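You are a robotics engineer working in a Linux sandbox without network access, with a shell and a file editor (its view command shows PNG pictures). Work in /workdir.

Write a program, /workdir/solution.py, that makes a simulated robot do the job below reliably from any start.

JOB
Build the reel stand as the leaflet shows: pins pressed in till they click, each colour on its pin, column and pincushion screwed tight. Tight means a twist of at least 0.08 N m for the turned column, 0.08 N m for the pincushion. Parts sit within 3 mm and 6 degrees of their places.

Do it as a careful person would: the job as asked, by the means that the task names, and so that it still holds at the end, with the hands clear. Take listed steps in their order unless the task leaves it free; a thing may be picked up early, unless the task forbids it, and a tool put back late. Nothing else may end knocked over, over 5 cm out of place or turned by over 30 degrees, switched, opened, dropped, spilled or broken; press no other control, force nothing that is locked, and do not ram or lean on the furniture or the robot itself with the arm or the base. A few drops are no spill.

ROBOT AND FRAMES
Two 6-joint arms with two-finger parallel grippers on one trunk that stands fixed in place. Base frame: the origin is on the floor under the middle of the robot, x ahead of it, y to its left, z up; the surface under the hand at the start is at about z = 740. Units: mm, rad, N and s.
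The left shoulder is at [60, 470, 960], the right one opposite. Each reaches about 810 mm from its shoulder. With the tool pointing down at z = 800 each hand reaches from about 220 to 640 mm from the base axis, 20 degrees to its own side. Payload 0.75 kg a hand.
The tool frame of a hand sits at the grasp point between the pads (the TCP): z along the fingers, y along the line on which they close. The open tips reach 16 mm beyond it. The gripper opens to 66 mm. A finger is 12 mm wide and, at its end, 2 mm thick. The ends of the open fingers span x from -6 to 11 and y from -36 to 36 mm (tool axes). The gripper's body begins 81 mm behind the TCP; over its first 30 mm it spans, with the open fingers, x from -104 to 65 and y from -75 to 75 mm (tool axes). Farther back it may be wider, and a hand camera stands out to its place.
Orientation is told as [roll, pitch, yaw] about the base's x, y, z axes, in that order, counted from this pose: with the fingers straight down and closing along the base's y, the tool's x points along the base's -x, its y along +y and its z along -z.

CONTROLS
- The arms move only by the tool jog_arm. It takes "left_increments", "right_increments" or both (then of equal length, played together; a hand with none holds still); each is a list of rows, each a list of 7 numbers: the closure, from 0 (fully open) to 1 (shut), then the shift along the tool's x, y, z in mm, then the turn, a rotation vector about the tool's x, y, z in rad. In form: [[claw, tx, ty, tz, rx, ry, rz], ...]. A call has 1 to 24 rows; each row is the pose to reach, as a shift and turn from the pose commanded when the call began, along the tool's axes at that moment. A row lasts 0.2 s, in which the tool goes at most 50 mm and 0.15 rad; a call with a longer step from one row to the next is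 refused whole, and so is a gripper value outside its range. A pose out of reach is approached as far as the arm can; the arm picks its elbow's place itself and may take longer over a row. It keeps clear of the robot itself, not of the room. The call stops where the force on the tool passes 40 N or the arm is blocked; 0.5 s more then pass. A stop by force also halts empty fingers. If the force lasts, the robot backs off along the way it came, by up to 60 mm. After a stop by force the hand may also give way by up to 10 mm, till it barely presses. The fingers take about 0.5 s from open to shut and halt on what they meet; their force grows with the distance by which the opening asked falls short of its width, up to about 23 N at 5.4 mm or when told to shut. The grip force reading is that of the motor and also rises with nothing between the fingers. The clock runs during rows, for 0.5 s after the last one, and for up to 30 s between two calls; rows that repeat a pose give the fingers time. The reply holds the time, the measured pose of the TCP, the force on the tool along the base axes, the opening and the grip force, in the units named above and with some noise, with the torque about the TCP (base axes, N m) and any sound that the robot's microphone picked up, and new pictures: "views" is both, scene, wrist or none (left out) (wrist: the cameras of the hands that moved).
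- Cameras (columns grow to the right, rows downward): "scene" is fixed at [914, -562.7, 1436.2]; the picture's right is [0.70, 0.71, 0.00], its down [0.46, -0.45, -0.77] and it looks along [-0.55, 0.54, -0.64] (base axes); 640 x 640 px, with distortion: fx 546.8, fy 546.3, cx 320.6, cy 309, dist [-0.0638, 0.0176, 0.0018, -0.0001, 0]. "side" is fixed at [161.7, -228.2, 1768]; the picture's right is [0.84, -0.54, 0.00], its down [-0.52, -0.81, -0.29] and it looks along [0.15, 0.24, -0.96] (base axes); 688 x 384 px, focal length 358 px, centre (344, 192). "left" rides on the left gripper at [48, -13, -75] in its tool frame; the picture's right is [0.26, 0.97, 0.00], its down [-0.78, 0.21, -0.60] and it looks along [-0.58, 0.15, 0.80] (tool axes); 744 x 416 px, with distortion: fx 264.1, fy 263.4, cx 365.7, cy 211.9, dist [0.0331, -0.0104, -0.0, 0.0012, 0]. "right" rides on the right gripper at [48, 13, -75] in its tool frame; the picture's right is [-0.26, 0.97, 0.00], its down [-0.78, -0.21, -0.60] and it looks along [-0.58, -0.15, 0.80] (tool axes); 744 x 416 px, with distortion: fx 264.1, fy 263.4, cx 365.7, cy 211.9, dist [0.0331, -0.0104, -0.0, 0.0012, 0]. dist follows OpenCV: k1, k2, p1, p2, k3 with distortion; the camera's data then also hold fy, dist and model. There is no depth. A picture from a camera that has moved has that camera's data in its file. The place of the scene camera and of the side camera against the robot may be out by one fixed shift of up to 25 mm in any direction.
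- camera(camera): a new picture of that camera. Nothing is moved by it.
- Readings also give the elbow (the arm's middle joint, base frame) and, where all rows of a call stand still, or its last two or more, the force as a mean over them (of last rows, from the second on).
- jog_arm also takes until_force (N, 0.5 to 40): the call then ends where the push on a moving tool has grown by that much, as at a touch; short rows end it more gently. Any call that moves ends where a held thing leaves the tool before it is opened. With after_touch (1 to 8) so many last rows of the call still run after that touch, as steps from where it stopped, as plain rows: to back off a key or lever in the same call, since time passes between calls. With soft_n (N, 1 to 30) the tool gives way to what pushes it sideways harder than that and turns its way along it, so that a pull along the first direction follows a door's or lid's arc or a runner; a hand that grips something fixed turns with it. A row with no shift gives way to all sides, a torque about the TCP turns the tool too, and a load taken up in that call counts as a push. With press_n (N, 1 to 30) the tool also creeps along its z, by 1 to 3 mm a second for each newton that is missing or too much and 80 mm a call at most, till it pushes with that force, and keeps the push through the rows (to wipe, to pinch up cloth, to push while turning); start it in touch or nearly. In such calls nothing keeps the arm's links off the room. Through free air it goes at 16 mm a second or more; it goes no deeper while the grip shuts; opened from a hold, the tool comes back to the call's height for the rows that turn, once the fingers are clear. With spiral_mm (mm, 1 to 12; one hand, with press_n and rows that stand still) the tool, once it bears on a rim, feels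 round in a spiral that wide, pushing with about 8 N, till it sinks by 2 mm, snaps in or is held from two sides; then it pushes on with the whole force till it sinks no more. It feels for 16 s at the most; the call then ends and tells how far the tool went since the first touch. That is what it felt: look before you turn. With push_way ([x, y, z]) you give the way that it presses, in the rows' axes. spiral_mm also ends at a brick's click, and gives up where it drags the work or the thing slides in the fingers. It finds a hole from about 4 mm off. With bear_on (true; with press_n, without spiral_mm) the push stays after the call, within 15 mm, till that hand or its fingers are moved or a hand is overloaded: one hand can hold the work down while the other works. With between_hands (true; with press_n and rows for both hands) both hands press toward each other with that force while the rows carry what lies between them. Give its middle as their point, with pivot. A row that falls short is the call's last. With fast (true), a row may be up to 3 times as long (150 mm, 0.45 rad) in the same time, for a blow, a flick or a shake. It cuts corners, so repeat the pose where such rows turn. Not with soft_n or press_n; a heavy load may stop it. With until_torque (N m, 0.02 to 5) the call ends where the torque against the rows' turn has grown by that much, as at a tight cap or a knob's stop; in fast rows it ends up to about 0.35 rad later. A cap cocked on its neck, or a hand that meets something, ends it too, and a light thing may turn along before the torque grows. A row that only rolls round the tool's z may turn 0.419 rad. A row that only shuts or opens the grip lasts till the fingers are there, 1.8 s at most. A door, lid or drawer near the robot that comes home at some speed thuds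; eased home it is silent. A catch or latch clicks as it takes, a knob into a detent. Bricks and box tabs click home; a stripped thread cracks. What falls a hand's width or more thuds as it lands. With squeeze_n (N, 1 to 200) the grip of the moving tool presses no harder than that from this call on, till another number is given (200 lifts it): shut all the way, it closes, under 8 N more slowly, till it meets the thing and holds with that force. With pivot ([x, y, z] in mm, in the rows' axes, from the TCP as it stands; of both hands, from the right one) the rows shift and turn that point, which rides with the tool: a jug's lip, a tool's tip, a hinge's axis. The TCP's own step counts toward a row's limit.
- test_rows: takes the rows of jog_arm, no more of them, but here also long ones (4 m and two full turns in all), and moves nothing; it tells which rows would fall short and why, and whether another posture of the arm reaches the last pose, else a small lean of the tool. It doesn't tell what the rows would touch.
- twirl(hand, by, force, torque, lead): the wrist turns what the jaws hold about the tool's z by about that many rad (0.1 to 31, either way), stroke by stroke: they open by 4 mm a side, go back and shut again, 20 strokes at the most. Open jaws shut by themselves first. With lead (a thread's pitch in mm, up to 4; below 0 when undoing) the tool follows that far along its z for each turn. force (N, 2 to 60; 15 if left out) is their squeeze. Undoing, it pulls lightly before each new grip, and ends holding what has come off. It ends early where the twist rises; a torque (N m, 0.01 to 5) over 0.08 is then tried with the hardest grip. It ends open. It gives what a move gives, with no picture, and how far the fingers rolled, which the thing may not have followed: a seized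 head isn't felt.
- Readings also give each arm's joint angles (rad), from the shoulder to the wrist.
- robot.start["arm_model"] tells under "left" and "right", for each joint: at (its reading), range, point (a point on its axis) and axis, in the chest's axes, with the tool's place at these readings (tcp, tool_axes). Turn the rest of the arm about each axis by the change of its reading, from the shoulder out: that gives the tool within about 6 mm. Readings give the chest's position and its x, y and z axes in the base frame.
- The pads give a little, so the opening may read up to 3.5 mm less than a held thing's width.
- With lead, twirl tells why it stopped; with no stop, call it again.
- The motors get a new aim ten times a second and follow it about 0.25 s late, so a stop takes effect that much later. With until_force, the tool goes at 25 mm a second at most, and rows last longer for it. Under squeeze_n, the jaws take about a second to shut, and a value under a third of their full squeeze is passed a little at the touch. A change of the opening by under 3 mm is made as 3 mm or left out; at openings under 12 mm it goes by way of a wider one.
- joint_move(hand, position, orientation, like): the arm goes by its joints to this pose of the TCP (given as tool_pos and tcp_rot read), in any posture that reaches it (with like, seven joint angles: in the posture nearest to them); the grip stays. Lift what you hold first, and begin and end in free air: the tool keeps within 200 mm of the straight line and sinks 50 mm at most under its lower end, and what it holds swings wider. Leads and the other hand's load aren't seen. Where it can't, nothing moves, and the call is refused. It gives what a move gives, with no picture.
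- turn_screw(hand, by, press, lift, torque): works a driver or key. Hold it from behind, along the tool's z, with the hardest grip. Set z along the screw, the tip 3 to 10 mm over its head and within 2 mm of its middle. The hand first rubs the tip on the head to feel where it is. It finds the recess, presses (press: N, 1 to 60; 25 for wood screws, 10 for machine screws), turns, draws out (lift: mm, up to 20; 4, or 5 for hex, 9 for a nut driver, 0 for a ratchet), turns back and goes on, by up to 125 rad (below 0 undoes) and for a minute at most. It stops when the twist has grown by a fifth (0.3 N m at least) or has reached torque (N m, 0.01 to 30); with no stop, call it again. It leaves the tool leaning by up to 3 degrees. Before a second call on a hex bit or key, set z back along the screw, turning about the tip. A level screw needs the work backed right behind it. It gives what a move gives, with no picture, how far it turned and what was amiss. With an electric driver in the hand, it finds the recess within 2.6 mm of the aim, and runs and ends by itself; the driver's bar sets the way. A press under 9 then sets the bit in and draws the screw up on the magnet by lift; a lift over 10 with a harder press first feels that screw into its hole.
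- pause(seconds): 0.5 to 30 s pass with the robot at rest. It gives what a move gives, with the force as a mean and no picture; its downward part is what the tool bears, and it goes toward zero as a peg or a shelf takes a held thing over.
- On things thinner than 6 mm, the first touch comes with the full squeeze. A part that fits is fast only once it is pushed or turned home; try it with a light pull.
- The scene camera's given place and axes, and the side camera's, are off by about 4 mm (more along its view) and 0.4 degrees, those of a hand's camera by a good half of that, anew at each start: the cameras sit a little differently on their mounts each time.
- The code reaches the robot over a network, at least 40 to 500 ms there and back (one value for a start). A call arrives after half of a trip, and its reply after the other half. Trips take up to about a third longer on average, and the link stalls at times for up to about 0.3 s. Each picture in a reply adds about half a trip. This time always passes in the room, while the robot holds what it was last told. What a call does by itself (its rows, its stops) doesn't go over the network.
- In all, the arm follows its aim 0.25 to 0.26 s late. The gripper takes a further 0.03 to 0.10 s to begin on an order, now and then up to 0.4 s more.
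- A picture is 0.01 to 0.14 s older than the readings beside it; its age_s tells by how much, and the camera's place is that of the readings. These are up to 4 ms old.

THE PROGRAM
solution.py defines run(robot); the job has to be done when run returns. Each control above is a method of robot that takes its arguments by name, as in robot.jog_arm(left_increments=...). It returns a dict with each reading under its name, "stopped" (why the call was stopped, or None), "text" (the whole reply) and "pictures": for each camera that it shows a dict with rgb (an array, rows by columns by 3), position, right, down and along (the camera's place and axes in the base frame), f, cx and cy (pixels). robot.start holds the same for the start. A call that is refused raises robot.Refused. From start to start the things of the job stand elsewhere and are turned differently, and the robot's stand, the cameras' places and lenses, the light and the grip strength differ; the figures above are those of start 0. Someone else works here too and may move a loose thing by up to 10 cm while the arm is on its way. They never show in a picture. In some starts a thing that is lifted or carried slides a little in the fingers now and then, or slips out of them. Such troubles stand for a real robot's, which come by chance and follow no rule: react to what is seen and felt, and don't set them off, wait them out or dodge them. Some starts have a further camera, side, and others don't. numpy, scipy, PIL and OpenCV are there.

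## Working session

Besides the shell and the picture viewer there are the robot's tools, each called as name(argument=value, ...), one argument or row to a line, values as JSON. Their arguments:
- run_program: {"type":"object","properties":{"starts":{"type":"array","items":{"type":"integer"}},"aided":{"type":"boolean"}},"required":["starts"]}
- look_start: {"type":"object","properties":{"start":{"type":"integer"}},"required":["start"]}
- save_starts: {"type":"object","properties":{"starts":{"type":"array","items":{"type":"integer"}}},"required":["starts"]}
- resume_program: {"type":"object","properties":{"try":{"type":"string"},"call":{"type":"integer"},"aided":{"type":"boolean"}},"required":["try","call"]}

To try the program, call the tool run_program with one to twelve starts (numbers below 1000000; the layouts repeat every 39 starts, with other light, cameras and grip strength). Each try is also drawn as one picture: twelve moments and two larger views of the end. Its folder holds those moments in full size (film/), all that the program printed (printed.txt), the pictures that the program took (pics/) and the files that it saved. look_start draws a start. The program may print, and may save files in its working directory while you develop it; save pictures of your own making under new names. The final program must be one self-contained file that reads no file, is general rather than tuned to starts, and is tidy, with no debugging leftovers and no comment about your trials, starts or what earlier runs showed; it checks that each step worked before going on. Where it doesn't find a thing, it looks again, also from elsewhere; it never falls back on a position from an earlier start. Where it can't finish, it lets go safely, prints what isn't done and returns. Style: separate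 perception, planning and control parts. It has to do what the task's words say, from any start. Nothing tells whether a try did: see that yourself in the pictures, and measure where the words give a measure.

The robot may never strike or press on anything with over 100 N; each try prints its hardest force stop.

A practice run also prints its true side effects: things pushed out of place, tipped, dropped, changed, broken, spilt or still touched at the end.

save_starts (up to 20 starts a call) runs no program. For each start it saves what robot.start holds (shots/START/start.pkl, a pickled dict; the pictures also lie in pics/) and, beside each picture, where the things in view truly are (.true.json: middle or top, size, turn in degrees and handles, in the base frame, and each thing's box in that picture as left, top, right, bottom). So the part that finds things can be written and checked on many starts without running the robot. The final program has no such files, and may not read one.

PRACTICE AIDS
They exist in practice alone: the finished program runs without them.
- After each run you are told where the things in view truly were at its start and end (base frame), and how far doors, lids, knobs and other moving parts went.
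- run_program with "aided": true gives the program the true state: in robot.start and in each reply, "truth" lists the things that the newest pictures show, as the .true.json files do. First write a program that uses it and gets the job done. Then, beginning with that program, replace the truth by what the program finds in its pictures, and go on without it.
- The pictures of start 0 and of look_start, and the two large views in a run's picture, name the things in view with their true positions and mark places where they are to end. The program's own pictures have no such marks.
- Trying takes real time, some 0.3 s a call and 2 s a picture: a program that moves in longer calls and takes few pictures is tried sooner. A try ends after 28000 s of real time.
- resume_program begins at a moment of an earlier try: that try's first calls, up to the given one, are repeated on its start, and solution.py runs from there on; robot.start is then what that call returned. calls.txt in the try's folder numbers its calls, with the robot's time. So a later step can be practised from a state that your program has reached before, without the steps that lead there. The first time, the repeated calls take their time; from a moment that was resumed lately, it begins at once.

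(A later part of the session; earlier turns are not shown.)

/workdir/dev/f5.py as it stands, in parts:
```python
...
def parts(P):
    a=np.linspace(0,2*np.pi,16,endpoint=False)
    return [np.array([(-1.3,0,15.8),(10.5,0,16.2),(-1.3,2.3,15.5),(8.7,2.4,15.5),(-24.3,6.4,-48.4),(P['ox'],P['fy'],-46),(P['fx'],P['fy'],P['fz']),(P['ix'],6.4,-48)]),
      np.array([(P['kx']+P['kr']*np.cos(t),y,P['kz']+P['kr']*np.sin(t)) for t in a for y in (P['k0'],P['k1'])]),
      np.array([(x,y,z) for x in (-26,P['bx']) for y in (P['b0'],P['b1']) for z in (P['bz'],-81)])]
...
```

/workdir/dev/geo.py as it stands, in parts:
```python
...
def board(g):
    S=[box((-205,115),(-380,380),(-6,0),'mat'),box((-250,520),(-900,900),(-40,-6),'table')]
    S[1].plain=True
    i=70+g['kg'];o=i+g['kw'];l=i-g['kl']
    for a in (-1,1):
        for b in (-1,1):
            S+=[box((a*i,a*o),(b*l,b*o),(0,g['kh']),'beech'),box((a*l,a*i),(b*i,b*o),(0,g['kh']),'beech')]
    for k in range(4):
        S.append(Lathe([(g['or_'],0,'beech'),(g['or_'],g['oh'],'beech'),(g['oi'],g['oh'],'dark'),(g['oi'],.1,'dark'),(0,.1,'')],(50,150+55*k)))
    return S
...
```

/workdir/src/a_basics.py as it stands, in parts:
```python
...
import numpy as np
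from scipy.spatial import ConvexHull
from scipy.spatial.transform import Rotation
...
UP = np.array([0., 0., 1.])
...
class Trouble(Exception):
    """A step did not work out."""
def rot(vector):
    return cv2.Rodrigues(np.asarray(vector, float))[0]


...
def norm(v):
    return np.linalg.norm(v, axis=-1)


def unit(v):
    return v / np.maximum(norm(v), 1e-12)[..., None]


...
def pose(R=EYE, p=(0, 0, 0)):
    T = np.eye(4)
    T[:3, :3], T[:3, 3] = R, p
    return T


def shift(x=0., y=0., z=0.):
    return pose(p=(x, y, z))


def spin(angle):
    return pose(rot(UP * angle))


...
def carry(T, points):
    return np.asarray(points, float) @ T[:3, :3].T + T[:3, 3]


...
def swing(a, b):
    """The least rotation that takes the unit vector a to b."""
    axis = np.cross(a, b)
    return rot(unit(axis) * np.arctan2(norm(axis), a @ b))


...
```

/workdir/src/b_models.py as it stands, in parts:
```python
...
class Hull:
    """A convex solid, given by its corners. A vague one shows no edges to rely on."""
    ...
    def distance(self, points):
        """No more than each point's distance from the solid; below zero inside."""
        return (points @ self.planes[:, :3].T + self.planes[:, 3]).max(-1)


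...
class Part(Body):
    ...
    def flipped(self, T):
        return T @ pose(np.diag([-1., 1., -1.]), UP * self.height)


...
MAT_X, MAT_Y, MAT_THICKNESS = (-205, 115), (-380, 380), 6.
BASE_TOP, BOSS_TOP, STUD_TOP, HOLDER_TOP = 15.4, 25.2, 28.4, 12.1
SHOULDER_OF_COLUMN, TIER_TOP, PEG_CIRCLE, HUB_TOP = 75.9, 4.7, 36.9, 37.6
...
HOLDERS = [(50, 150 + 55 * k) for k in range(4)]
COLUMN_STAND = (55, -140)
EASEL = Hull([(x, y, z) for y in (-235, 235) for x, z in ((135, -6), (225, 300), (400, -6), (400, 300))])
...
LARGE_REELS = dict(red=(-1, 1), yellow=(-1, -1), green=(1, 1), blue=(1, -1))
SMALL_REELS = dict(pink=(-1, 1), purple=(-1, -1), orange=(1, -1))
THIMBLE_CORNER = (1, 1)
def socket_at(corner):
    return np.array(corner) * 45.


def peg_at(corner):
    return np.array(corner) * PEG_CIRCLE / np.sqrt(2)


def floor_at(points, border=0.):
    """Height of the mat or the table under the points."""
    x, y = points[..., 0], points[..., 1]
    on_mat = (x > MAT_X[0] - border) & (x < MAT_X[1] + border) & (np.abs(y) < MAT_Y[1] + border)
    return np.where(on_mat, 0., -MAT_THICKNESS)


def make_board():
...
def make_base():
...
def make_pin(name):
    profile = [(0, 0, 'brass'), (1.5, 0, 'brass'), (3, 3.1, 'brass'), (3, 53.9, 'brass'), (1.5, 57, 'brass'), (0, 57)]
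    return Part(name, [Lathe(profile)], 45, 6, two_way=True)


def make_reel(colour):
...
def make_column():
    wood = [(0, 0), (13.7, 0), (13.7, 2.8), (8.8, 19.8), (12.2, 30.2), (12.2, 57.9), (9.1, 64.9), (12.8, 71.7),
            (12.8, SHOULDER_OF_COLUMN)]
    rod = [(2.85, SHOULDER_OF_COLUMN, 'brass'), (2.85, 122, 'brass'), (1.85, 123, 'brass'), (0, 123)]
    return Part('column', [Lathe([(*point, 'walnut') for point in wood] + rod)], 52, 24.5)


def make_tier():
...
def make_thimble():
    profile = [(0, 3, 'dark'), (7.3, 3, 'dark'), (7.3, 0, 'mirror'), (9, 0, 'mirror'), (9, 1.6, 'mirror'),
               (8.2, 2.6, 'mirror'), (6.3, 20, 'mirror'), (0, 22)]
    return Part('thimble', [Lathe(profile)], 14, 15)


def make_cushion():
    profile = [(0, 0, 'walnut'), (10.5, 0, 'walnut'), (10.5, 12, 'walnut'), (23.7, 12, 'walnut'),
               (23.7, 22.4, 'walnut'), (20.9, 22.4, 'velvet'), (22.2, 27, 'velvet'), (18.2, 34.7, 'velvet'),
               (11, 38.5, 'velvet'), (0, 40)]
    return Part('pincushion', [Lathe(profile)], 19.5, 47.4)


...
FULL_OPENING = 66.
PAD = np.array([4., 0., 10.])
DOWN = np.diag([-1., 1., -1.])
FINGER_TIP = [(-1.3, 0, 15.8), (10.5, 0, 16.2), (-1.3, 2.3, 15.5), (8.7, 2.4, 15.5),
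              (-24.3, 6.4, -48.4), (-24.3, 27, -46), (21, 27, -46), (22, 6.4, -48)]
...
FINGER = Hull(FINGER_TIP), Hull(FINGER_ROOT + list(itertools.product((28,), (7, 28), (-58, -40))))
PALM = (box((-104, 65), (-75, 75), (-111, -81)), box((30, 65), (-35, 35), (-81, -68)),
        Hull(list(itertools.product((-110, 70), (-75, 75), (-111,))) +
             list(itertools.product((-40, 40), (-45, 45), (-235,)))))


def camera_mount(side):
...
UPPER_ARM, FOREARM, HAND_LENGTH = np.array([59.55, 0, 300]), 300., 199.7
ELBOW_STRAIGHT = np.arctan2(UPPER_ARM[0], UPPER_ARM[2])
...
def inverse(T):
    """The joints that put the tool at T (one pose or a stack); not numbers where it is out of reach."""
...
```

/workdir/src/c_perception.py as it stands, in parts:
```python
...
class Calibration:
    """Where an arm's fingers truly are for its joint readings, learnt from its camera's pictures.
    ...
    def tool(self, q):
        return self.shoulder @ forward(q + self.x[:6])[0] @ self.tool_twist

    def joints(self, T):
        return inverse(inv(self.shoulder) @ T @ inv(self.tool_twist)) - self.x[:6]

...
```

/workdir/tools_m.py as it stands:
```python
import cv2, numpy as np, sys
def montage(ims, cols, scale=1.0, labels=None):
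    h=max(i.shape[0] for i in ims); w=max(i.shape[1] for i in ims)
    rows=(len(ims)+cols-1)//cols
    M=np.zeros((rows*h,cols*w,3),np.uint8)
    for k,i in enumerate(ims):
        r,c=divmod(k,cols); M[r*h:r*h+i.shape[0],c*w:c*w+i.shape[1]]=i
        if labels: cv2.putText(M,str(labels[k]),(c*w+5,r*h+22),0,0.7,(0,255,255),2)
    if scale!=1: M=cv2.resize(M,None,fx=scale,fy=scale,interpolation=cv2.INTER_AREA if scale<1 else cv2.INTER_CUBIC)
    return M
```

View /workdir/v/a.png

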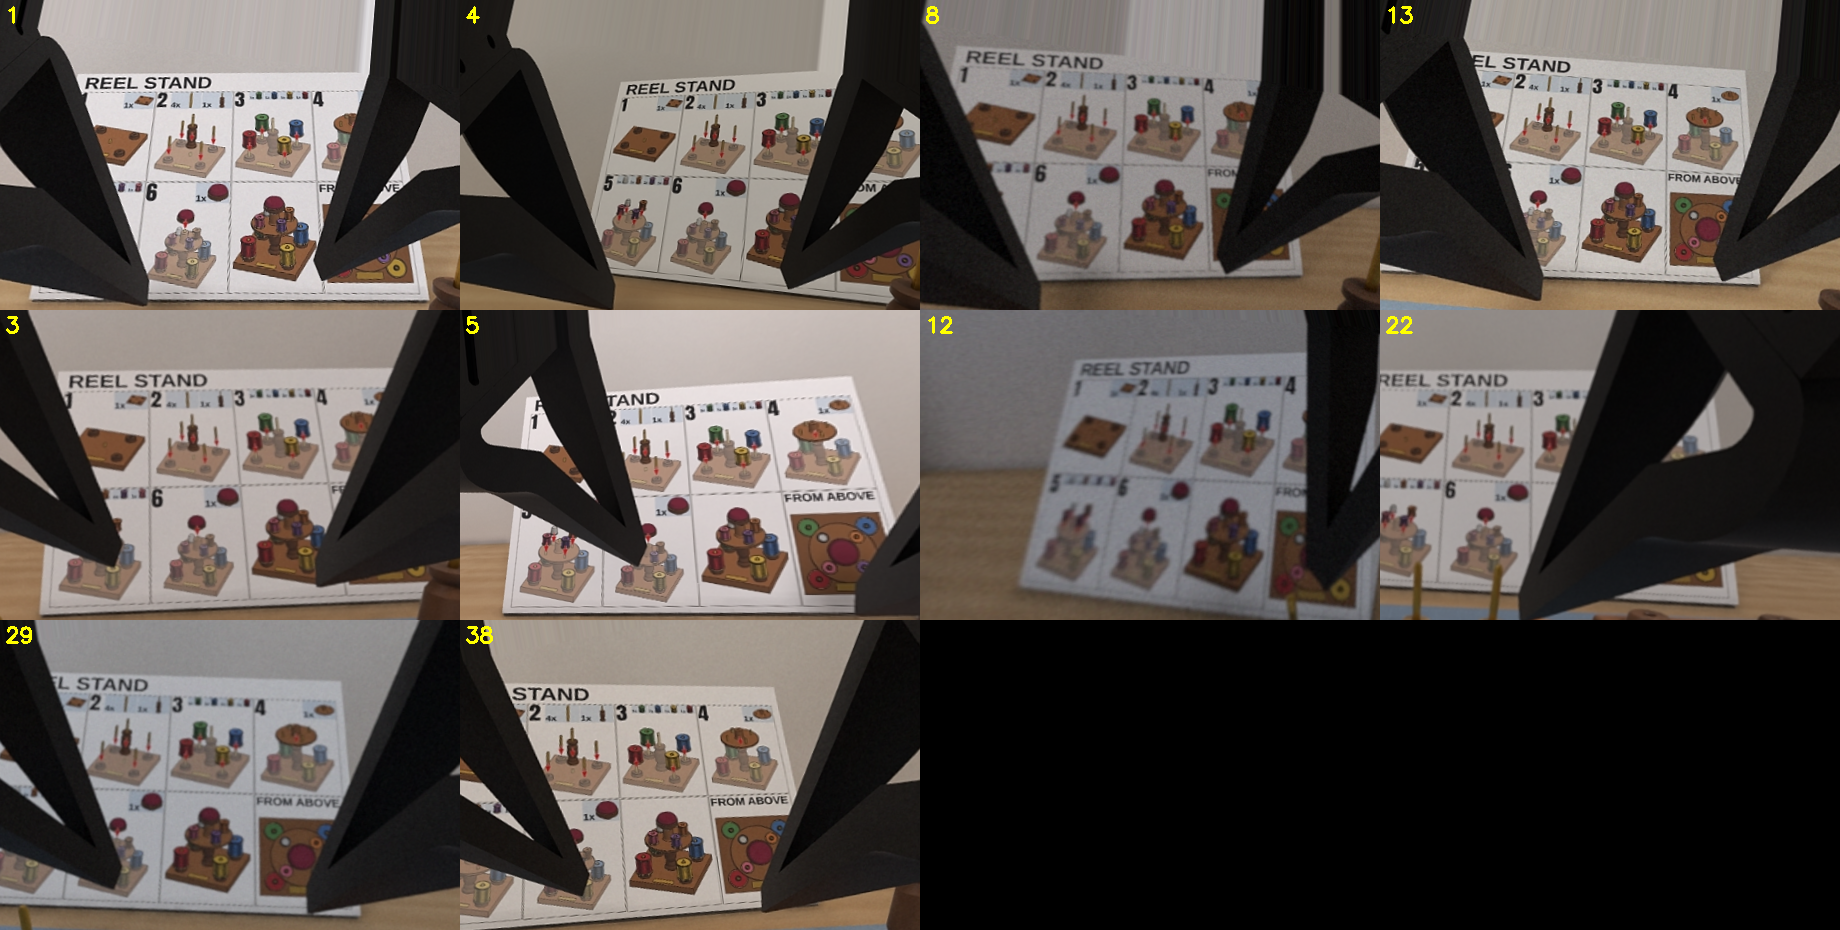

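```bash
cd /workdir; cat > src/d_planning.py <<'E'
# ===================================================================================== PLANNING

PITCHES, AZIMUTHS = np.radians(np.arange(-65, 66, 5)), np.arange(24) * np.pi / 12
FINGER_GAP = 7.         # between each open finger and the part
BACK_OFF = 45.          # the hand comes in along its fingers from this far
HEADROOM = 16.          # a carried part stops this far over what it goes on or in

# A place for a part: its pose there, how far it must rise to be free, and whether it is screwed on.
Place = namedtuple('Place', 'T entry screwed', defaults=(0., False))
# One arm takes a part that it sees at seen_at with its tool at pick, and sets it down with its tool at put.
Hop = namedtuple('Hop', 'cost arm seen_at pick put place')


def strain(q):
    """How awkward the postures are; infinite for those that the arm cannot or should not take."""
    waist, shoulder, elbow, forearm, pitch, roll = np.moveaxis(q, -1, 0)
    outward = norm(UPPER_ARM) * np.sin(shoulder + ELBOW_STRAIGHT) + FOREARM * np.sin(shoulder + elbow)
    slack = np.stack([(elbow - .5) / .45, (2.45 - elbow) / .3, (1.18 - shoulder) / .1, (pitch - .4) / .3,
                      (2.1 - pitch) / .2, (1.7 - abs(forearm)) / .6, (2.85 - abs(roll)) / .5,
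                      (outward * np.cos(waist) - 70) / 40], -1)
    cost = (np.maximum(1 - slack, 0) ** 2).sum(-1) + .03 * roll ** 2 + .15 * forearm ** 2
    return np.where((slack > 0).all(-1), cost, np.inf)


def tool_poses(point):
    """Tool poses, by pitch and azimuth, that have this point of the tool at the origin. A pitch above
    zero leans the fingers along the azimuth and takes the camera down."""
    return np.array([[spin(azimuth) @ pose(rot((0, -pitch, 0)) @ DOWN) @ shift(*-point) for azimuth in AZIMUTHS]
                     for pitch in PITCHES])


PINCHES = tool_poses(PAD)


def grips(part):
    """Tool poses that hold the part, in the part's frame."""
    return shift(z=part.grip_height) @ PINCHES


def opening_for(part):
    return min(part.grip_width + 2 * FINGER_GAP, FULL_OPENING)


def aligned(T, axis):
    """T swung about its origin till its z lies along the axis."""
    return pose(swing(T[:3, 2], axis) @ T[:3, :3], T[:3, 3])


def nearest_equal(part, T, reference):
    """Of the poses that look the same as T for this part, the one nearest to the reference."""
    if part.two_way and T[:3, 2] @ reference[:3, 2] < 0:
        T = part.flipped(T)
    return T if part.keyed else pose(aligned(reference, T[:3, 2])[:3, :3], T[:3, 3])


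def off_the_floor(tools, opening):
    """The tool poses, raised where the fingertips would touch the mat or the table."""
    tips = np.vstack([np.add(FINGER_TIP[:4], (0, opening / 2, 0)) * (1, side, 1) for side in (1, -1)])
    tips = tips @ np.swapaxes(tools[..., :3, :3], -1, -2) + tools[..., None, :3, 3]
    tools = tools.copy()
    tools[..., 2, 3] += np.maximum((floor_at(tips) + 1.5 - tips[..., 2]).max(-1), 0)
    return tools


def envelope(part, T):
    """A prism round the part at the pose T."""
    a = np.arange(8) * np.pi / 4
    return Hull(carry(T, [(1.06 * part.radius * np.cos(b), 1.06 * part.radius * np.sin(b), z)
                          for b in a for z in (0, part.height)]))


def clearance(tools, opening, points, load=None):
    """For each tool pose, how far the hand and its load stay from the points, the floor and the easel."""
    room = np.empty(len(tools))
    outline = [np.add(hull.corners, (0, opening / 2, 0)) * (1, side, 1) for hull in FINGER for side in (1, -1)]
    outline = np.vstack(outline + ([load.corners] if load else []))
    for i, T in enumerate(tools):
        local = carry(inv(T), points)
        near = local[norm(local) < 190]
        folded = np.c_[near[:, 0], np.abs(near[:, 1]) - opening / 2, near[:, 2]]
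        slim, bulky = carry(T, outline), carry(T, PALM_OUTLINE)
        room[i] = np.concatenate(
            [hull.distance(folded) for hull in FINGER] + [hull.distance(local[local[:, 2] < -30]) - 4 for hull in PALM] +
            [slim[:, 2] - floor_at(slim) + 4, bulky[:, 2] - floor_at(bulky, 20) - 4, EASEL.distance(slim) + 12,
             EASEL.distance(bulky)] + ([load.distance(near)] if load else [])).min()
    return room


def surface(bodies):
    """Points on all of the bodies that stand out above the mat."""
    return np.vstack([carry(body.T, body.skin) for body in bodies])


class Station:
    """What it costs each arm to hold a part at a place, by pitch and azimuth of the grip."""

    def __init__(self, part, place, arms, points):
        self.part, self.place, self.points, self.checked = part, place, points, None
        self.tools = off_the_floor(place.T @ grips(part), opening_for(part))
        stages = (self.tools, self.tools @ shift(z=-BACK_OFF), shift(z=place.entry + HEADROOM) @ self.tools)
        lean = np.arccos(np.clip(-self.tools[..., 2, 2], -1, 1))
        self.joints = np.array([[arm.calibration.joints(T) for T in stages] for arm in arms])
        self.cost = strain(self.joints).max(1) + 1.5 * lean ** 2 + 20 * self.tools[..., 2, 1] ** 2
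        self.cost[:, (np.abs(self.tools[..., 2, 1]) > .4) | (lean > 1.2)] = np.inf

    def check(self):
        """Adds the cost of coming close to things, which takes longer to find."""
        if self.checked is None:
            self.checked, opening = np.isfinite(self.cost).any(0), opening_for(self.part)
            points = np.vstack([self.points[norm(self.points - self.place.T[:3, 3]) < 270],
                                carry(self.place.T, self.part.skin)])
            room = np.full(self.checked.shape, -1.)
            room[self.checked] = clearance(self.tools[self.checked], opening, points)
            room[room > 2] = np.minimum(room[room > 2], clearance(self.tools[room > 2] @ shift(z=-30), opening, points))
            self.cost = self.cost + np.where(room > 2, np.maximum(1 - (room - 2) / 4.5, 0) ** 2, np.inf)
        return self

    def strokes(self):
        """How many steps of azimuth each grip can go on clockwise."""
        q = self.joints[:, 0]
        link = np.isfinite(self.cost + np.roll(self.cost, 1, 2)) & (np.abs(q - np.roll(q, 1, 2)).max(-1) < .7)
        return np.cumprod([np.roll(link, k, 2) for k in range(18)], axis=0).sum(0)


def best_hop(start, end, arms):
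    """The cheapest way for one arm to take the part from one station to the other."""
    put = end.cost + (6 / (1 + np.minimum(end.strokes(), 9)) if end.place.screwed else 0)
    if start.part.keyed and end.place.entry:
        total, puts = start.cost + put, np.broadcast_to(np.arange(len(AZIMUTHS)), put.shape)
    else:
        total, puts = start.cost + put.min(2, keepdims=True), np.broadcast_to(put.argmin(2)[..., None], put.shape)
    a, p, z = np.unravel_index(total.argmin(), total.shape)
    return Hop(total[a, p, z], arms[a], start.place.T, start.tools[p, z], end.tools[p, puts[a, p, z]], end.place)


def plan_hop(part, entry, goal, relays, arms, points):
    """The first hop of the cheapest route for the part to its goal: directly or by way of a relay."""
    def upright_x(T):
        across = np.cross(UP, T[:3, 2])
        return T if part.keyed or norm(across) < .05 else \
            pose(np.c_[np.cross(unit(across), T[:3, 2]), unit(across), T[:3, 2]], T[:3, 3])

    ends_up = [T for T in ([part.T, part.flipped(part.T)] if part.two_way else [part.T]) if T[2, 2] > -.5]
    starts = [Station(part, Place(upright_x(T), entry), arms, points).check() for T in ends_up]
    if not starts:
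        raise Trouble(f'the {part.name} is upside down')
    end, relay_cost = Station(part, goal, arms, points).check(), 3.
    best = min((best_hop(start, end, arms) for start in starts), key=lambda hop: hop.cost)

    def by_way_of(relay):
        first = min((best_hop(start, relay, arms) for start in starts), key=lambda hop: hop.cost)
        onward = (relay.cost.min(2) + end.cost.min(2)).min() if part.keyed else best_hop(relay, end, arms).cost
        return first._replace(cost=first.cost + onward + relay_cost)

    if best.cost > relay_cost:
        for relay in sorted((Station(part, place, arms, points) for place in relays), key=lambda r: by_way_of(r).cost)[:4]:
            if by_way_of(relay).cost < best.cost:
                best = min(best, by_way_of(relay.check()), key=lambda hop: hop.cost)
    if not np.isfinite(best.cost):
        raise Trouble(f'no grip brings the {part.name} to its place')
    return best


def free_spots(part, points):
    """Places on the mat where the part can be set down with room round it."""
    spots = [np.array([x, y, 0.]) for x in (-165, -125, -85, -20) for y in range(-300, 301, 50)]
    return [Place(shift(*spot)) for spot in spots if norm((points - spot)[:, :2]).min() > part.radius + 28
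            and spot[0] - part.radius > MAT_X[0] + 5 and norm((spot - part.middle)[:2]) > 30]


def plan_view(arm, target, distance, points, avoid=()):
    """The cheapest posture in which the hand's camera sees the target from that far, away from the
    camera places to avoid; as (cost, joints)."""
    mount = arm.calibration.mount
    tools = (shift(*target) @ tool_poses(carry(mount, unit(np.array([0, .12, 1.])) * distance))).reshape(-1, 4, 4)
    cameras, q = tools @ mount, arm.calibration.joints(tools)
    cost = strain(q) + 3 * (np.arccos(-cameras[:, 2, 2]) - .55) ** 2 + np.where(cameras[:, 2, 2] > -.35, np.inf, 0)
    for eye in avoid:
        cost = cost + 2 * np.exp(-(norm(cameras[:, :3, 3] - eye) / (.5 * distance)) ** 2)
    for i in np.argsort(cost)[:40]:
        if np.isfinite(cost[i]) and clearance(tools[i:i + 1], FULL_OPENING, points)[0] > 25:
            return cost[i], q[i]
    return np.inf, None


def plan_path(arm, end, opening, points, load=None):
    """Postures from the arm's own to end that keep clear of things, with the shoulder raised on the
    way no more than it takes."""
    start, raised, best = arm.q, np.array([0, -1., 0, 0, 0, 0]), (-np.inf, None)
    for a, b in sorted(itertools.product((0, .05, .12, .22, .36, .55), repeat=2), key=lambda ab: sum(ab) + max(ab)):
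        corners = [start, start + a * raised, end + b * raised, end]
        path = np.vstack([np.linspace(p, q, int(norm((q - p) * (1, 1, .7, .4, .4, .2)) / .035) + 2)
                          for p, q in zip(corners, corners[1:])])
        tools = np.array([arm.calibration.tool(q) for q in path])
        room, at = clearance(tools, opening, points, load), tools[:, :3, 3]
        needed = np.minimum(room[0] - 2 + .2 * norm(at - at[0]), room[-1] - 2 + .2 * norm(at - at[-1]))
        spare = (room - np.minimum(needed, 16)).min()
        if spare > best[0]:
            best = spare, corners[1:]
        if spare > 0:
            break
    if best[0] < -8:
        raise Trouble('no free path')
    return best[1]
E
python - <<'E'
import re
p='/workdir/src/b_models.py';s=open(p).read()
s=s.replace("""             list(itertools.product((-40, 40), (-45, 45), (-235,)))))
""","""             list(itertools.product((-40, 40), (-45, 45), (-235,)))))
PALM_OUTLINE = np.vstack([np.linspace(*line, 4) for hull in PALM for line in hull.lines])
""")
open(p,'w').write(s)
p='/workdir/src/c_perception.py';s=open(p).read()
s=s.replace("""    def joints(self, T):
        return inverse(inv(self.shoulder) @ T @ inv(self.tool_twist)) - self.x[:6]""","""    def joints(self, T):
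        return inverse(inv(self.shoulder) @ T @ inv(self.tool_twist)) - self.x[:6]""")
open(p,'w').write(s)
E
cat > dev/q1.py <<'E'
# planner on the true layouts
import sys,pickle,glob,json,time
exec(''.join(open(f'/workdir/src/{n}.py').read() for n in ('a_basics','b_models','c_perception','d_planning')))
np.set_printoptions(precision=2,suppress=True,linewidth=170)
def truth(s):
    th={}
    for f in glob.glob(f'/workdir/shots/{s%39}/pics/*.true.json'):
        for t in json.load(open(f))['things']: th[(t['name'],tuple(t['centre']))]=t
    return list(th.values())
class A: pass
def one(s):
    t0=time.time();T=truth(s)
    b=[t for t in T if 'board' in t['name']][0]['centre'];C=np.array([b[0]+45,b[1],746])
    arms=[]
    for n,side in(('L',-1),('R',1)):
        a=A();a.name=n;a.calibration=Calibration(shift(*(np.array([60,-470*side,960])-C)),side);arms.append(a)
        a.q=a.calibration.joints(shift(*(np.array([300,-420*side,1000])-C))@pose(DOWN))
    bodies=[make_board(),make_base()];col=make_column();col.T=shift(*COLUMN_STAND)
    pins=[make_pin('pin') for k in range(4)]
    for p,h in zip(pins,HOLDERS): p.T=shift(*h)
    L=iter(LARGE_REELS);S=iter(SMALL_REELS);parts={}
    for t in T:
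        n=t['name']
        p=make_reel(next(L)) if 'large' in n else make_reel(next(S)) if 'small' in n else make_tier() if 'tier' in n else make_thimble() if 'thim' in n else make_cushion() if 'cush' in n else None
        if p is None: continue
        R=rot(UP*np.radians(t['yaw']))@rot((0,np.radians(t['tilt']),0))
        p.T=pose(R,t['centre']-C-R@UP*p.height/2);parts[p.name]=p
    bodies+=[col]+pins+list(parts.values());out=f'{s} {C[:2]} '
    def do(p,goal,entry,relays=None):
        nonlocal out
        for k in range(3):
            pts=surface([b for b in bodies if b is not p])
            try: h=plan_hop(p,entry,goal,relays if relays is not None else free_spots(p,pts),arms,pts)
            except Trouble as e: out+=f' !!{p.name}';p.T=goal.T;return
            pit=np.degrees(np.arcsin(-h.put[2,0]))
            out+=f' {p.name[:3]}{h.arm.name}{pit:.0f}'+(f'({h.cost:.1f})' if h.cost>2 else '')+('>' if h.place is not goal else '')
            try:
                a=h.arm;a.q=plan_path(a,a.calibration.joints(h.pick@shift(z=-BACK_OFF)),opening_for(p),surface(bodies))[-1]
                a.q=a.calibration.joints(shift(z=entry+HEADROOM)@h.pick)
                plan_path(a,a.calibration.joints(shift(z=h.place.entry+HEADROOM)@h.put),p.grip_width,pts,envelope(p,inv(h.pick)@h.seen_at))
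                a.q=a.calibration.joints(h.put@shift(z=-BACK_OFF))
            except Trouble as e: out+='!!path'
            p.T=h.place.T;entry=h.place.entry
            if h.place is goal: return
    for k,(p,c) in enumerate(zip(pins,['blue','yellow','green','red'])):
        do(p,Place(shift(*socket_at(LARGE_REELS[c]),16),9),12,[Place(shift(*h),12) for h in HOLDERS[:k]])
    do(col,Place(shift(z=BASE_TOP),13,True),0)
    for c in ['blue','green','yellow','red']:
        if c+' reel' in parts: do(parts[c+' reel'],Place(shift(*socket_at(LARGE_REELS[c]),BOSS_TOP),48),0)
    z=BASE_TOP+SHOULDER_OF_COLUMN
    if 'upper tier' in parts: do(parts['upper tier'],Place(shift(z=z),47),0)
    if 'thimble' in parts: do(parts['thimble'],Place(shift(*peg_at(THIMBLE_CORNER),z+TIER_TOP),12.4),0)
    for c in ['orange','purple','pink']:
        if c+' reel' in parts: do(parts[c+' reel'],Place(shift(*peg_at(SMALL_REELS[c]),z+TIER_TOP),20.5),0)
    if 'pincushion' in parts: do(parts['pincushion'],Place(shift(z=z+HUB_TOP),9.5,True),0)
    return out+f' {time.time()-t0:.0f}s'
if __name__=='__main__':
    from multiprocessing import Pool
    with Pool(2) as p:
        for o in p.imap(one,[int(a) for a in sys.argv[1:]] or range(39)): print(o,flush=True)
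E
export OMP_NUM_THREADS=1 OPENBLAS_NUM_THREADS=1; python dev/q1.py 0 1 2 3
```

```text
0 [493. -90.]  pinR40(2.3) pinL40(2.1) pinL35 pinL20 colR5 bluL-0(3.1)> bluR10 greL35 yelL-40(2.3) redL25 uppR-20 thiR15 oraR-10 purR-0 pinR-10 pinR10 9s
1 [493. -90.]  pinR40(2.3) pinL40(2.1) pinL35 pinL20 colR5 bluL15(3.4)> bluR10 greL35 yelR5 redL25 uppR10 thiR15 oraR-10 purR-15 pinR-10 pinR10 9s
2 [ 493. -190.]  pinR20 pinR30 pinR45(2.9) pinL45(2.8) colR-0 bluR25 greL-0(3.6)> greR20 yelR5 redR20 uppR-5 thiR-0 oraR-0 purR-0 pinR-30(3.0) pinR-0 12s
3 [493. -90.]  pinR40(2.3) pinL40(2.1) pinL35 pinL20 colR5 bluL-5(3.2)> bluR10 greL35 yelL40(2.5) redL25 uppR-15 thiR15 oraR60(2.4) purR-15 pinR-10 pinR15 10s
```

```bash
cd /workdir; export OMP_NUM_THREADS=1 OPENBLAS_NUM_THREADS=1; python dev/q1.py > v/q1.txt; cat v/q1.txt | cut -c1-230
```

```text
0 [493. -90.]  pinR40(2.3) pinL40(2.1) pinL35 pinL20 colR5 bluL-0(3.1)> bluR10 greL35 yelL-40(2.3) redL25 uppR-20 thiR15 oraR-10 purR-0 pinR-10 pinR10 10s
1 [493. -90.]  pinR40(2.3) pinL40(2.1) pinL35 pinL20 colR5 bluL15(3.4)> bluR10 greL35 yelR5 redL25 uppR10 thiR15 oraR-10 purR-15 pinR-10 pinR10 10s
2 [ 493. -190.]  pinR20 pinR30 pinR45(2.9) pinL45(2.8) colR-0 bluR25 greL-0(3.6)> greR20 yelR5 redR20 uppR-5 thiR-0 oraR-0 purR-0 pinR-30(3.0) pinR-0 12s
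3 [493. -90.]  pinR40(2.3) pinL40(2.1) pinL35 pinL20 colR5 bluL-5(3.2)> bluR10 greL35 yelL40(2.5) redL25 uppR-15 thiR15 oraR60(2.4) purR-15 pinR-10 pinR15 10s
4 [543. -90.]  !!pin !!pin pinL45(3.5) pinL30 colR20 bluL-0(3.4)> bluR20 greL45(3.7) yelR35 redL30 uppR20 thiR25 oraR-25 purR10 pinR-20 pinR20 9s
5 [493. -90.]  pinR40(2.3) pinL40(2.1) pinL35 pinL20 colR5 bluR25 greL35 yelL40(2.4) redL25 uppR10 thiL-55(2.7) oraR-10 purR-0 pinR-30 pinR25 9s
6 [493. -90.]  pinR40(2.3) pinL40(2.1) pinL35 pinL20 colR5 bluL-10(3.2)> bluR10 greL35 yelL40(2.5) redR25 uppR10 thiL40(2.4) oraR-10 purR-0 pinR-20 pinR15 10s
7 [493. -90.]  pinR40(2.3) pinL40(2.1) pinL35 pinL20 colR5 bluL-5(3.1)> bluR10 greL35 yelL40 redL25 uppR10 thiR30 oraR50(2.2) purR-0 pinR-10 pinR20 10s
8 [493.  10.]  pinL35 pinL20 pinL20 pinL5 colR25 bluL-0(3.6)> bluR25 greL20 yelL20 redL5 uppR-30(2.2) thiR35 oraR55(2.2) purR15 pinR-30 pinL25 9s
9 [493. -90.]  pinR40(2.3) pinL40(2.1) pinL35 pinL20 colR5 bluL-5(3.1)> bluR10 greL35 yelL40(2.1) redR20 uppR10 thiR15 oraR-10 purR-0 pinR-10 pinR10 10s
10 [493. -90.]  pinR40(2.3) pinL40(2.1) pinL35 pinL20 colR5 bluR40(2.3) greL35 yelR5 redL25 uppR10 thiR15 oraR-10 purR-0 pinR-15 pinR15 9s
11 [493. -90.]  pinR40(2.3) pinL40(2.1) pinL35 pinL20 colR5 bluL-0(3.1)> bluR10 greL35 yelL40(2.4) redL25 uppR10 thiR15 oraR-10 purR-0 pinR-10 pinR10 11s
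12 [443. -40.]  pinL35 pinL25 pinL20 pinL5 colR5 bluL-5(3.1)> bluR5 greL25 yelL25 redL5 uppR10 thiR20 oraR10 purR-0 pinR-10 pinR25 11s
13 [ 493. -140.]  pinR30 pinR40(2.7) pinL-45(4.5) pinL30 colR-0 bluR20 greR-25 yelR10 redR5 uppR5 thiR15 oraR-0 purR-0 pinR-0 pinR15 10s
14 [493. -90.]  pinR40(2.3) pinL40(2.1) pinL35 pinL20 colR5 bluR15 greL35 yelL40(2.4) redL25 uppR10 thiR20 oraR10 purR-10 pinR-15 pinR10 9s
15 [493. -90.]  pinR40(2.3) pinL40(2.1) pinL35 pinL20 colR5 bluL20(3.6)> bluR10 greL35 yelR5 redL25 uppR10 thiR15 oraR-10 purR-0 pinR-10 pinR10 11s
16 [493. -90.]  pinR40(2.3) pinL40(2.1) pinL35 pinL20 colR5 bluR25 greL35 yelL40(2.4) redR5 uppR10 thiR15 oraR-10 purR-0 pinR-50(2.3) pinR30 11s
17 [ 493. -190.]  pinR20 pinR30 pinR45(2.9) pinL45(2.8) colR-0 bluR-15 greR10 yelR35 redR30 uppR-0 !!thimble oraR-0 purR-0 pinR-0 pinR-0 11s
18 [ 493. -140.]  pinR30 pinR40(2.7) pinL55(4.6) pinL30 colR-0 bluR35 greR-25 yelR5 redR10 uppR-0 thiR10 !!orange reel purR-10 pinR-10 pinR5 10s
19 [ 493. -140.]  pinR30 pinR40(2.7) pinL-45(4.5) pinL30 colR-0 bluR25 greR30 yelR5 redR10 uppR5 thiR10 oraR-15 purR-20 pinR-5 pinR5 9s
20 [ 443. -140.]  pinR20 pinR35 pinL40 pinL25 colR-0 bluL-0(3.0)> bluR5 greR-10 yelR30 redR15 uppR-0 thiR10 oraR-5 purR-10 pinR-0 pinR-0 13s
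21 [ 443. -190.]  pinR15 pinR20 pinR35 pinL35 colR-0 bluR5 greR5 yelR20 redR15 uppR-0 thiR-10 oraR-5 purR-20 pinR-10 pinR-0 12s
22 [493.  10.]  pinL35 pinL20 pinL20 pinL5 colR25 bluL-0(3.6)> bluR25 greL-20 yelL20 redL5 uppR25 thiL30 oraL30 purR15 pinR-30 pinL25 9s
23 [493. -40.]  pinL45(3.0) pinL30 pinL25 pinL15 colR15 bluL-10(3.4)> bluR15 greL30 yelL30 redL15 uppR-20 thiR25 oraR-20 purR5 pinR-20 pinR30 9s
24 [493. -40.]  pinL45(3.0) pinL30 pinL25 pinL15 colR15 bluL-0(3.3)> bluR15 greL30 yelL30 redL15 uppR-20 thiR25 oraL40 purR-25 pinR-20 pinR25 11s
25 [543. -90.]  !!pin !!pin pinL45(3.5) pinL30 colR20 bluL35(4.9)> bluR20 greL45(3.7) yelL35(4.5)> yelR5 redL30 uppR20 thiR25 oraR-25 purR10 pinR-20 pinR25 9s
26 [543. -90.]  !!pin pinL65(7.1) pinL45(3.5) pinL30 colR20 bluL-0(3.4)> bluR20 greL45(3.8) yelR5 redL30 uppR-20 thiR25 oraR-25 purR10 pinR55(2.3) pinR20 10s
27 [ 493. -190.]  pinR20 pinR30 pinR45(2.9) pinL45(2.8) colR-0 bluR30 greR30 yelL5(3.1)> yelR10 redR5 uppR-0 thiR10 oraR-0 purR-5 pinR-20 pinR-5 12s
28 [493. -90.]  pinR40(2.3) pinL40(2.1) pinL35 pinL20 colR5 bluR20 greL35 yelR25 redL-30 uppR10 thiR15 oraR55(2.2) purR-15 pinR-10 pinR10 9s
29 [493. -40.]  pinL45(3.0) pinL30 pinL25 pinL15 colR15 bluR15 greL30 yelL30 redL15 uppR20 thiR25 oraR-20 purR10 pinR-20 pinL40(2.9) 10s
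30 [543. -90.]  !!pin !!pin pinL45(3.5) pinL30 colR20 bluL-0(3.4)> bluR20 greL45(3.3) yelR40(2.2) redR-20 uppR20 thiR25 oraR-25 purR10 pinR20 pinR25 9s
31 [543. -90.]  !!pin !!pin pinL45(3.5) pinL30 colR20 bluL5(3.4)> bluR20 greL-50(3.8) yelL5(3.1)> yelR10 redR25 uppR20 thiR25 oraR-25 purR-10 pinR-20 pinR20 10s
32 [493. -90.]  pinR40(2.3) pinL40(2.1) pinL35 pinL20 colR5 bluL-0(3.1)> bluR10 greL35 yelL40(2.5) redR5 uppR-10!!path thiR15!!path oraR-10!!path purR-0!!path pinR-10!!path pinR20!!path 13s
33 [543. -90.]  !!pin pinL65(7.3) pinL45(3.5) pinL30 colR20 bluL-0(3.7)> bluR25 greR-0(6.7)> greL45(3.7) yelL20(3.5)> yelR5 redR20 uppR20 thiR25 oraR-25 purR10 pinR-20 pinR20 11s
34 [493.  10.]  pinL35 pinL20 pinL20 pinL5 colR25 bluL-0(3.7)> bluR25 greL20 yelR10 redL5 uppR-30(2.1)!!path thiL30 oraR-30 purR15 pinR-30 pinL25 11s
35 [493.  10.]  pinL35 pinL20 pinL20 pinL5 colR25 bluL-0(3.6)> bluR25 greL20 yelL-25 redL5 uppR25 thiR35 oraL30 purR15 pinR-30 pinL25 10s
36 [493. -90.]  pinR40(2.3) pinL40(2.1) pinL35 pinL20 colR5 bluR45(2.7) greL35 yelL40(2.4) redR20 uppR10 thiR15 oraR15 purR-10 pinR-15 pinR15 11s
37 [493. -90.]  pinR40(2.3) pinL40(2.1) pinL35 pinL20 colR5 bluL-0(3.1)> bluR10 greL-40 yelL40(2.5) redL25 uppR10 thiR15 oraR-15 purR-0 pinR-15 pinR10 10s
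38 [493. -40.]  pinL45(3.0) pinL30 pinL25 pinL15 colR15 bluL-20(3.6)> bluR15 greL30 yelR5 redL15 uppR15 thiL-65(3.0) oraR-20 purR55(2.6) pinR-20 pinR20 11s
```

```bash
cd /workdir; python - <<'E'
p='/workdir/src/d_planning.py';s=open(p).read()
a=s.index('class Station:');b=s.index('def plan_view')
new='''class Station:
    """What it costs each arm to hold a part at a place, by pitch and azimuth of the grip."""

    def __init__(self, part, place, arms, points):
        self.part, self.place, self.points, self.checked = part, place, points, False
        self.tools = off_the_floor(place.T @ grips(part), opening_for(part))
        stages = (self.tools, self.tools @ shift(z=-BACK_OFF), shift(z=place.entry + HEADROOM) @ self.tools)
        camera_side, across, along = np.moveaxis(self.tools[..., 2, :3], -1, 0)
        self.joints = np.array([[arm.calibration.joints(T) for T in stages] for arm in arms])
        self.cost = (strain(self.joints).max(1) + 1.2 * np.arccos(np.clip(-along, -1, 1)) ** 2 + 20 * across ** 2 +
                     3 * np.maximum(camera_side + .1, 0) ** 2)
        self.cost[:, (np.abs(across) > .4) | (along > -.35)] = np.inf

    def check(self):
        """Adds the cost of coming close to things, which takes longer to find."""
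        opening, usable, self.checked = opening_for(self.part), np.isfinite(self.cost).any(0), True
        points = np.vstack([self.points[norm(self.points - self.place.T[:3, 3]) < 270],
                            carry(self.place.T, self.part.skin)])
        room = np.where(usable, np.inf, -1.)
        for back in (0, 30):
            usable = room > 2
            room[usable] = np.minimum(room[usable], clearance(self.tools[usable] @ shift(z=-back), opening, points))
        self.cost = self.cost + np.where(room > 2, np.maximum(1 - (room - 2) / 4.5, 0) ** 2, np.inf)
        if self.place.screwed:
            self.cost = self.cost + 6 / (1 + np.minimum(self.strokes(), 9))

    def strokes(self):
        """How many steps of azimuth each grip can go on clockwise."""
        q = self.joints[:, 0]
        link = np.isfinite(self.cost + np.roll(self.cost, 1, 2)) & (np.abs(q - np.roll(q, 1, 2)).max(-1) < .7)
        return np.cumprod([np.roll(link, k, 2) for k in range(18)], axis=0).sum(0)

    @property
    def holds(self):
        """The least cost for each way of holding the part that makes a difference to it."""
        return self.cost if self.part.keyed else self.cost.min(2, keepdims=True)


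def levelled(part, T):
    """T turned about the part's axis so that its y is level, if that makes no difference to the part."""
    across = np.cross(UP, T[:3, 2])
    if part.keyed or norm(across) < .05:
        return T
    return pose(np.c_[np.cross(unit(across), T[:3, 2]), unit(across), T[:3, 2]], T[:3, 3])


def plan_hop(part, entry, goal, relays, arms, points):
    """The first hop of the cheapest route for the part to its goal: directly or by way of relays."""
    ends_up = [part.T, part.flipped(part.T)] if part.two_way else [part.T]
    starts = [Place(levelled(part, T), entry) for T in ends_up]
    stations = [Station(part, place, arms, points) for place in [goal] + starts + relays]
    while True:
        holds = np.array([station.holds.ravel() for station in stations])
        hops = np.array([(holds + row).min(1) for row in holds]) + HOP_COST
        to_goal, onward = shortest_path(hops, indices=0, return_predecessors=True)
        route = [1 + to_goal[1:1 + len(starts)].argmin()]
        if not np.isfinite(to_goal[route[0]]):
            raise Trouble(f'no grip brings the {part.name} to its place')
        while route[-1]:
            route.append(onward[route[-1]])
        unchecked = [stations[i] for i in route if not stations[i].checked]
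        if not unchecked:
            break
        unchecked[0].check()
    start, end = stations[route[0]], stations[route[1]]
    a, p, z = np.unravel_index((start.holds + end.holds).argmin(), start.holds.shape)
    pick, put = (station.tools[p, z if part.keyed else station.cost[a, p].argmin()] for station in (start, end))
    return Hop(to_goal[route[0]], arms[a], start.place.T, pick, put, end.place)


def free_spots(part, points):
    """Places on the mat where the part can be set down with room round it."""
    spots = [np.array([x, y, 0.]) for x in (-175, -140, -100, -20) for y in range(-300, 301, 50)]
    spots = [spot for spot in spots if norm((points - spot)[:, :2]).min() > part.radius + 28
             and spot[0] - part.radius > MAT_X[0] + 5]
    poses = [shift(*spot) @ spin(k * np.pi / 2) for spot in spots for k in range(4 if part.keyed else 1)]
    if abs(part.T[2, 2]) < .5:
        lying = pose(rot((0, np.pi / 2, 0)), (-part.height / 2, 0, part.radius))
        poses += [shift(*spot) @ spin(k * np.pi / 4) @ lying for spot in spots[::3] for k in range(8)]
    return [Place(T) for T in poses]


'''
s=s[:a]+new+s[b:]
s=s.replace("np.radians(np.arange(-65, 66, 5))","np.radians(np.arange(-90, 91, 5))")
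s=s.replace("HEADROOM = 16.          # a carried part stops this far over what it goes on or in\n","HEADROOM = 16.          # a carried part stops this far over what it goes on or in\nHOP_COST = 2.           # against the cost of awkward postures and tight places\n")
open(p,'w').write(s)
p='/workdir/src/a_basics.py';s=open(p).read()
s=s.replace("from scipy.spatial import ConvexHull","from scipy.sparse.csgraph import shortest_path\nfrom scipy.spatial import ConvexHull")
open(p,'w').write(s)
p='/workdir/dev/q1.py';s=open(p).read()
s=s.replace("[Place(shift(*h),12) for h in HOLDERS[:k]]","[Place(shift(*h),12) for h in HOLDERS[:k]]+[Place(shift(*socket_at(LARGE_REELS[c]),19),6) for c in ['blue','yellow','green','red'][k+1:]]")
s=s.replace("h.cost>2 ","h.cost>4 ").replace("range(3):","range(4):")
open(p,'w').write(s)
E
export OMP_NUM_THREADS=1 OPENBLAS_NUM_THREADS=1; python dev/q1.py 0 4 17 18 32 34 33 13 38 2
```

```text
0 [493. -90.]  pinR40 pinL40 pinL35 pinL20 colR5 bluL5(4.1)> bluR10 greL35 yelL40(4.4) redL25 uppR20 thiR15 oraR10 purR5 pinR15 pinR15 11s
4 [543. -90.]  pinL30(5.1)> pinR20 pinL30(5.0)> pinR15 pinL45(5.2) pinL30 colR20 bluL5(4.3)> bluR20 greL45(5.3) yelR35 redL30 uppR20 thiR25 oraR30 purR10 pinR20 pinR20 11s
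17 [ 493. -190.]  pinR20 pinR30 pinR45(4.6) pinL45(4.4) colR5 bluR-0 greR10 yelR35 redR30 uppR5 !!thimble oraR5 purR5 pinR5 pinR-0 12s
18 [ 493. -140.]  pinR30 pinR40(4.4) pinL30(5.2)> pinR15 pinL30 colR5 bluR35 greR30 yelR5 redR10 uppR5 thiR10 !!orange reel purR-10 pinR-5 pinR5 12s
32 [493. -90.]  pinR40 pinL40 pinL35 pinL20 colR5 bluL-0(4.2)> bluR10 greL35 yelL5(4.1)> yelR10 redR10 uppR10 thiR15 oraR15 purR-0 pinR10 pinR20 14s
34 [493.  10.]  pinL35 pinL20 pinL20 pinL5 colR25 bluL5(4.6)> bluR25 greL20 yelR10 redL5 uppR45(5.1) thiL30 oraR35 purR15 pinR35 pinL25 12s
33 [543. -90.]  pinL30(5.1)> pinR20 pinL30(5.0)> pinR15 pinL45(5.2) pinL30 colR20 bluL5(4.5)> bluR25 greR5(7.3)> greL45(5.3) yelL20(4.4)> yelR5 redR20 uppR20 thiR25 oraR30 purR10 pinR20 pinR25 14s
13 [ 493. -140.]  pinR30 pinR40(4.4) pinL30(5.2)> pinR15 pinL30 colR5 bluR20 greR25 yelR10 redR5 uppR5 thiR15 oraR5 purR-0 pinR5 pinR20 14s
38 [493. -40.]  pinL15(4.4)> pinR15 pinL30 pinL30 pinL15 colR15 bluL20(4.7)> bluR15 greL30 yelR5 redL15 uppR15 thiL-60(7.3) oraR20 purR55(5.6) pinR20 pinR25 14s
2 [ 493. -190.]  pinR20 pinR30 pinR45(4.6) pinL45(4.4) colR5 bluR25 greL5(4.5)> greR15 yelR5 redR20 uppR-0 thiR5 oraR-0 purR5 pinR55(5.3) pinR5 15s
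```

```bash
cd /workdir; cat > dev/q2.py <<'E'
exec(open('/workdir/dev/q1.py').read().split("if __name__")[0])
for s in range(39):
    T=truth(s);b=[t for t in T if 'board' in t['name']][0]['centre'];C=np.array([b[0]+45,b[1],746])
    o=[(t['name'][:7],(t['centre']-C).astype(int).tolist(),t['yaw'],t['tilt']) for t in T if 'board' not in t['name'] and (t['tilt']>60 or t['centre'][0]-C[0]>90 or abs(t['centre'][1]-C[1])>400)]
    if o: print(s,o)
E
python dev/q2.py; python -c "
import sys;sys.path.insert(0,'/workdir')
from tools_m import *
import cv2
ims=[cv2.imread(f'/workdir/shots/{s}/pics/000_scene.png')[200:600,200:640] for s in (17,18,38,5)]
cv2.imwrite('/workdir/v/a.png',montage(ims,2,1.8,[17,18,38,5]))"
```

```text
2 [('small r', [129, -192, 10], -63.0, 17)]
3 [('small r', [-228, -64, 5], -98.0, 90)]
5 [('small r', [102, -258, 14], 176.0, 0), ('silver ', [-229, -88, 3], 84.0, 90)]
7 [('small r', [106, -302, 14], 47.0, 0), ('small r', [-225, -97, 5], -98.0, 90)]
8 [('small r', [-225, -202, 5], -74.0, 90)]
12 [('upper t', [101, -308, 19], -78.0, 0)]
13 [('small r', [92, -276, 14], -130.0, 0)]
16 [('small r', [138, -298, 5], -94.0, 90)]
17 [('silver ', [130, -158, 3], -90.0, 90)]
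18 [('small r', [135, -111, 5], 83.0, 90)]
19 [('small r', [110, -145, 14], -5.0, 0)]
24 [('small r', [129, -192, 8], 113.0, 0)]
26 [('small r', [-77, -400, 5], -173.0, 90)]
28 [('small r', [-228, -189, 5], 81.0, 90)]
31 [('upper t', [94, -257, 19], -42.0, 0)]
32 [('upper t', [121, -284, 18], 170.0, 6)]
34 [('upper t', [99, -233, 19], 106.0, 0)]
37 [('small r', [106, -187, 14], -94.0, 0)]
38 [('small r', [-226, -314, 5], -81.0, 90), ('silver ', [-223, -58, 2], 88.0, 90)]
```

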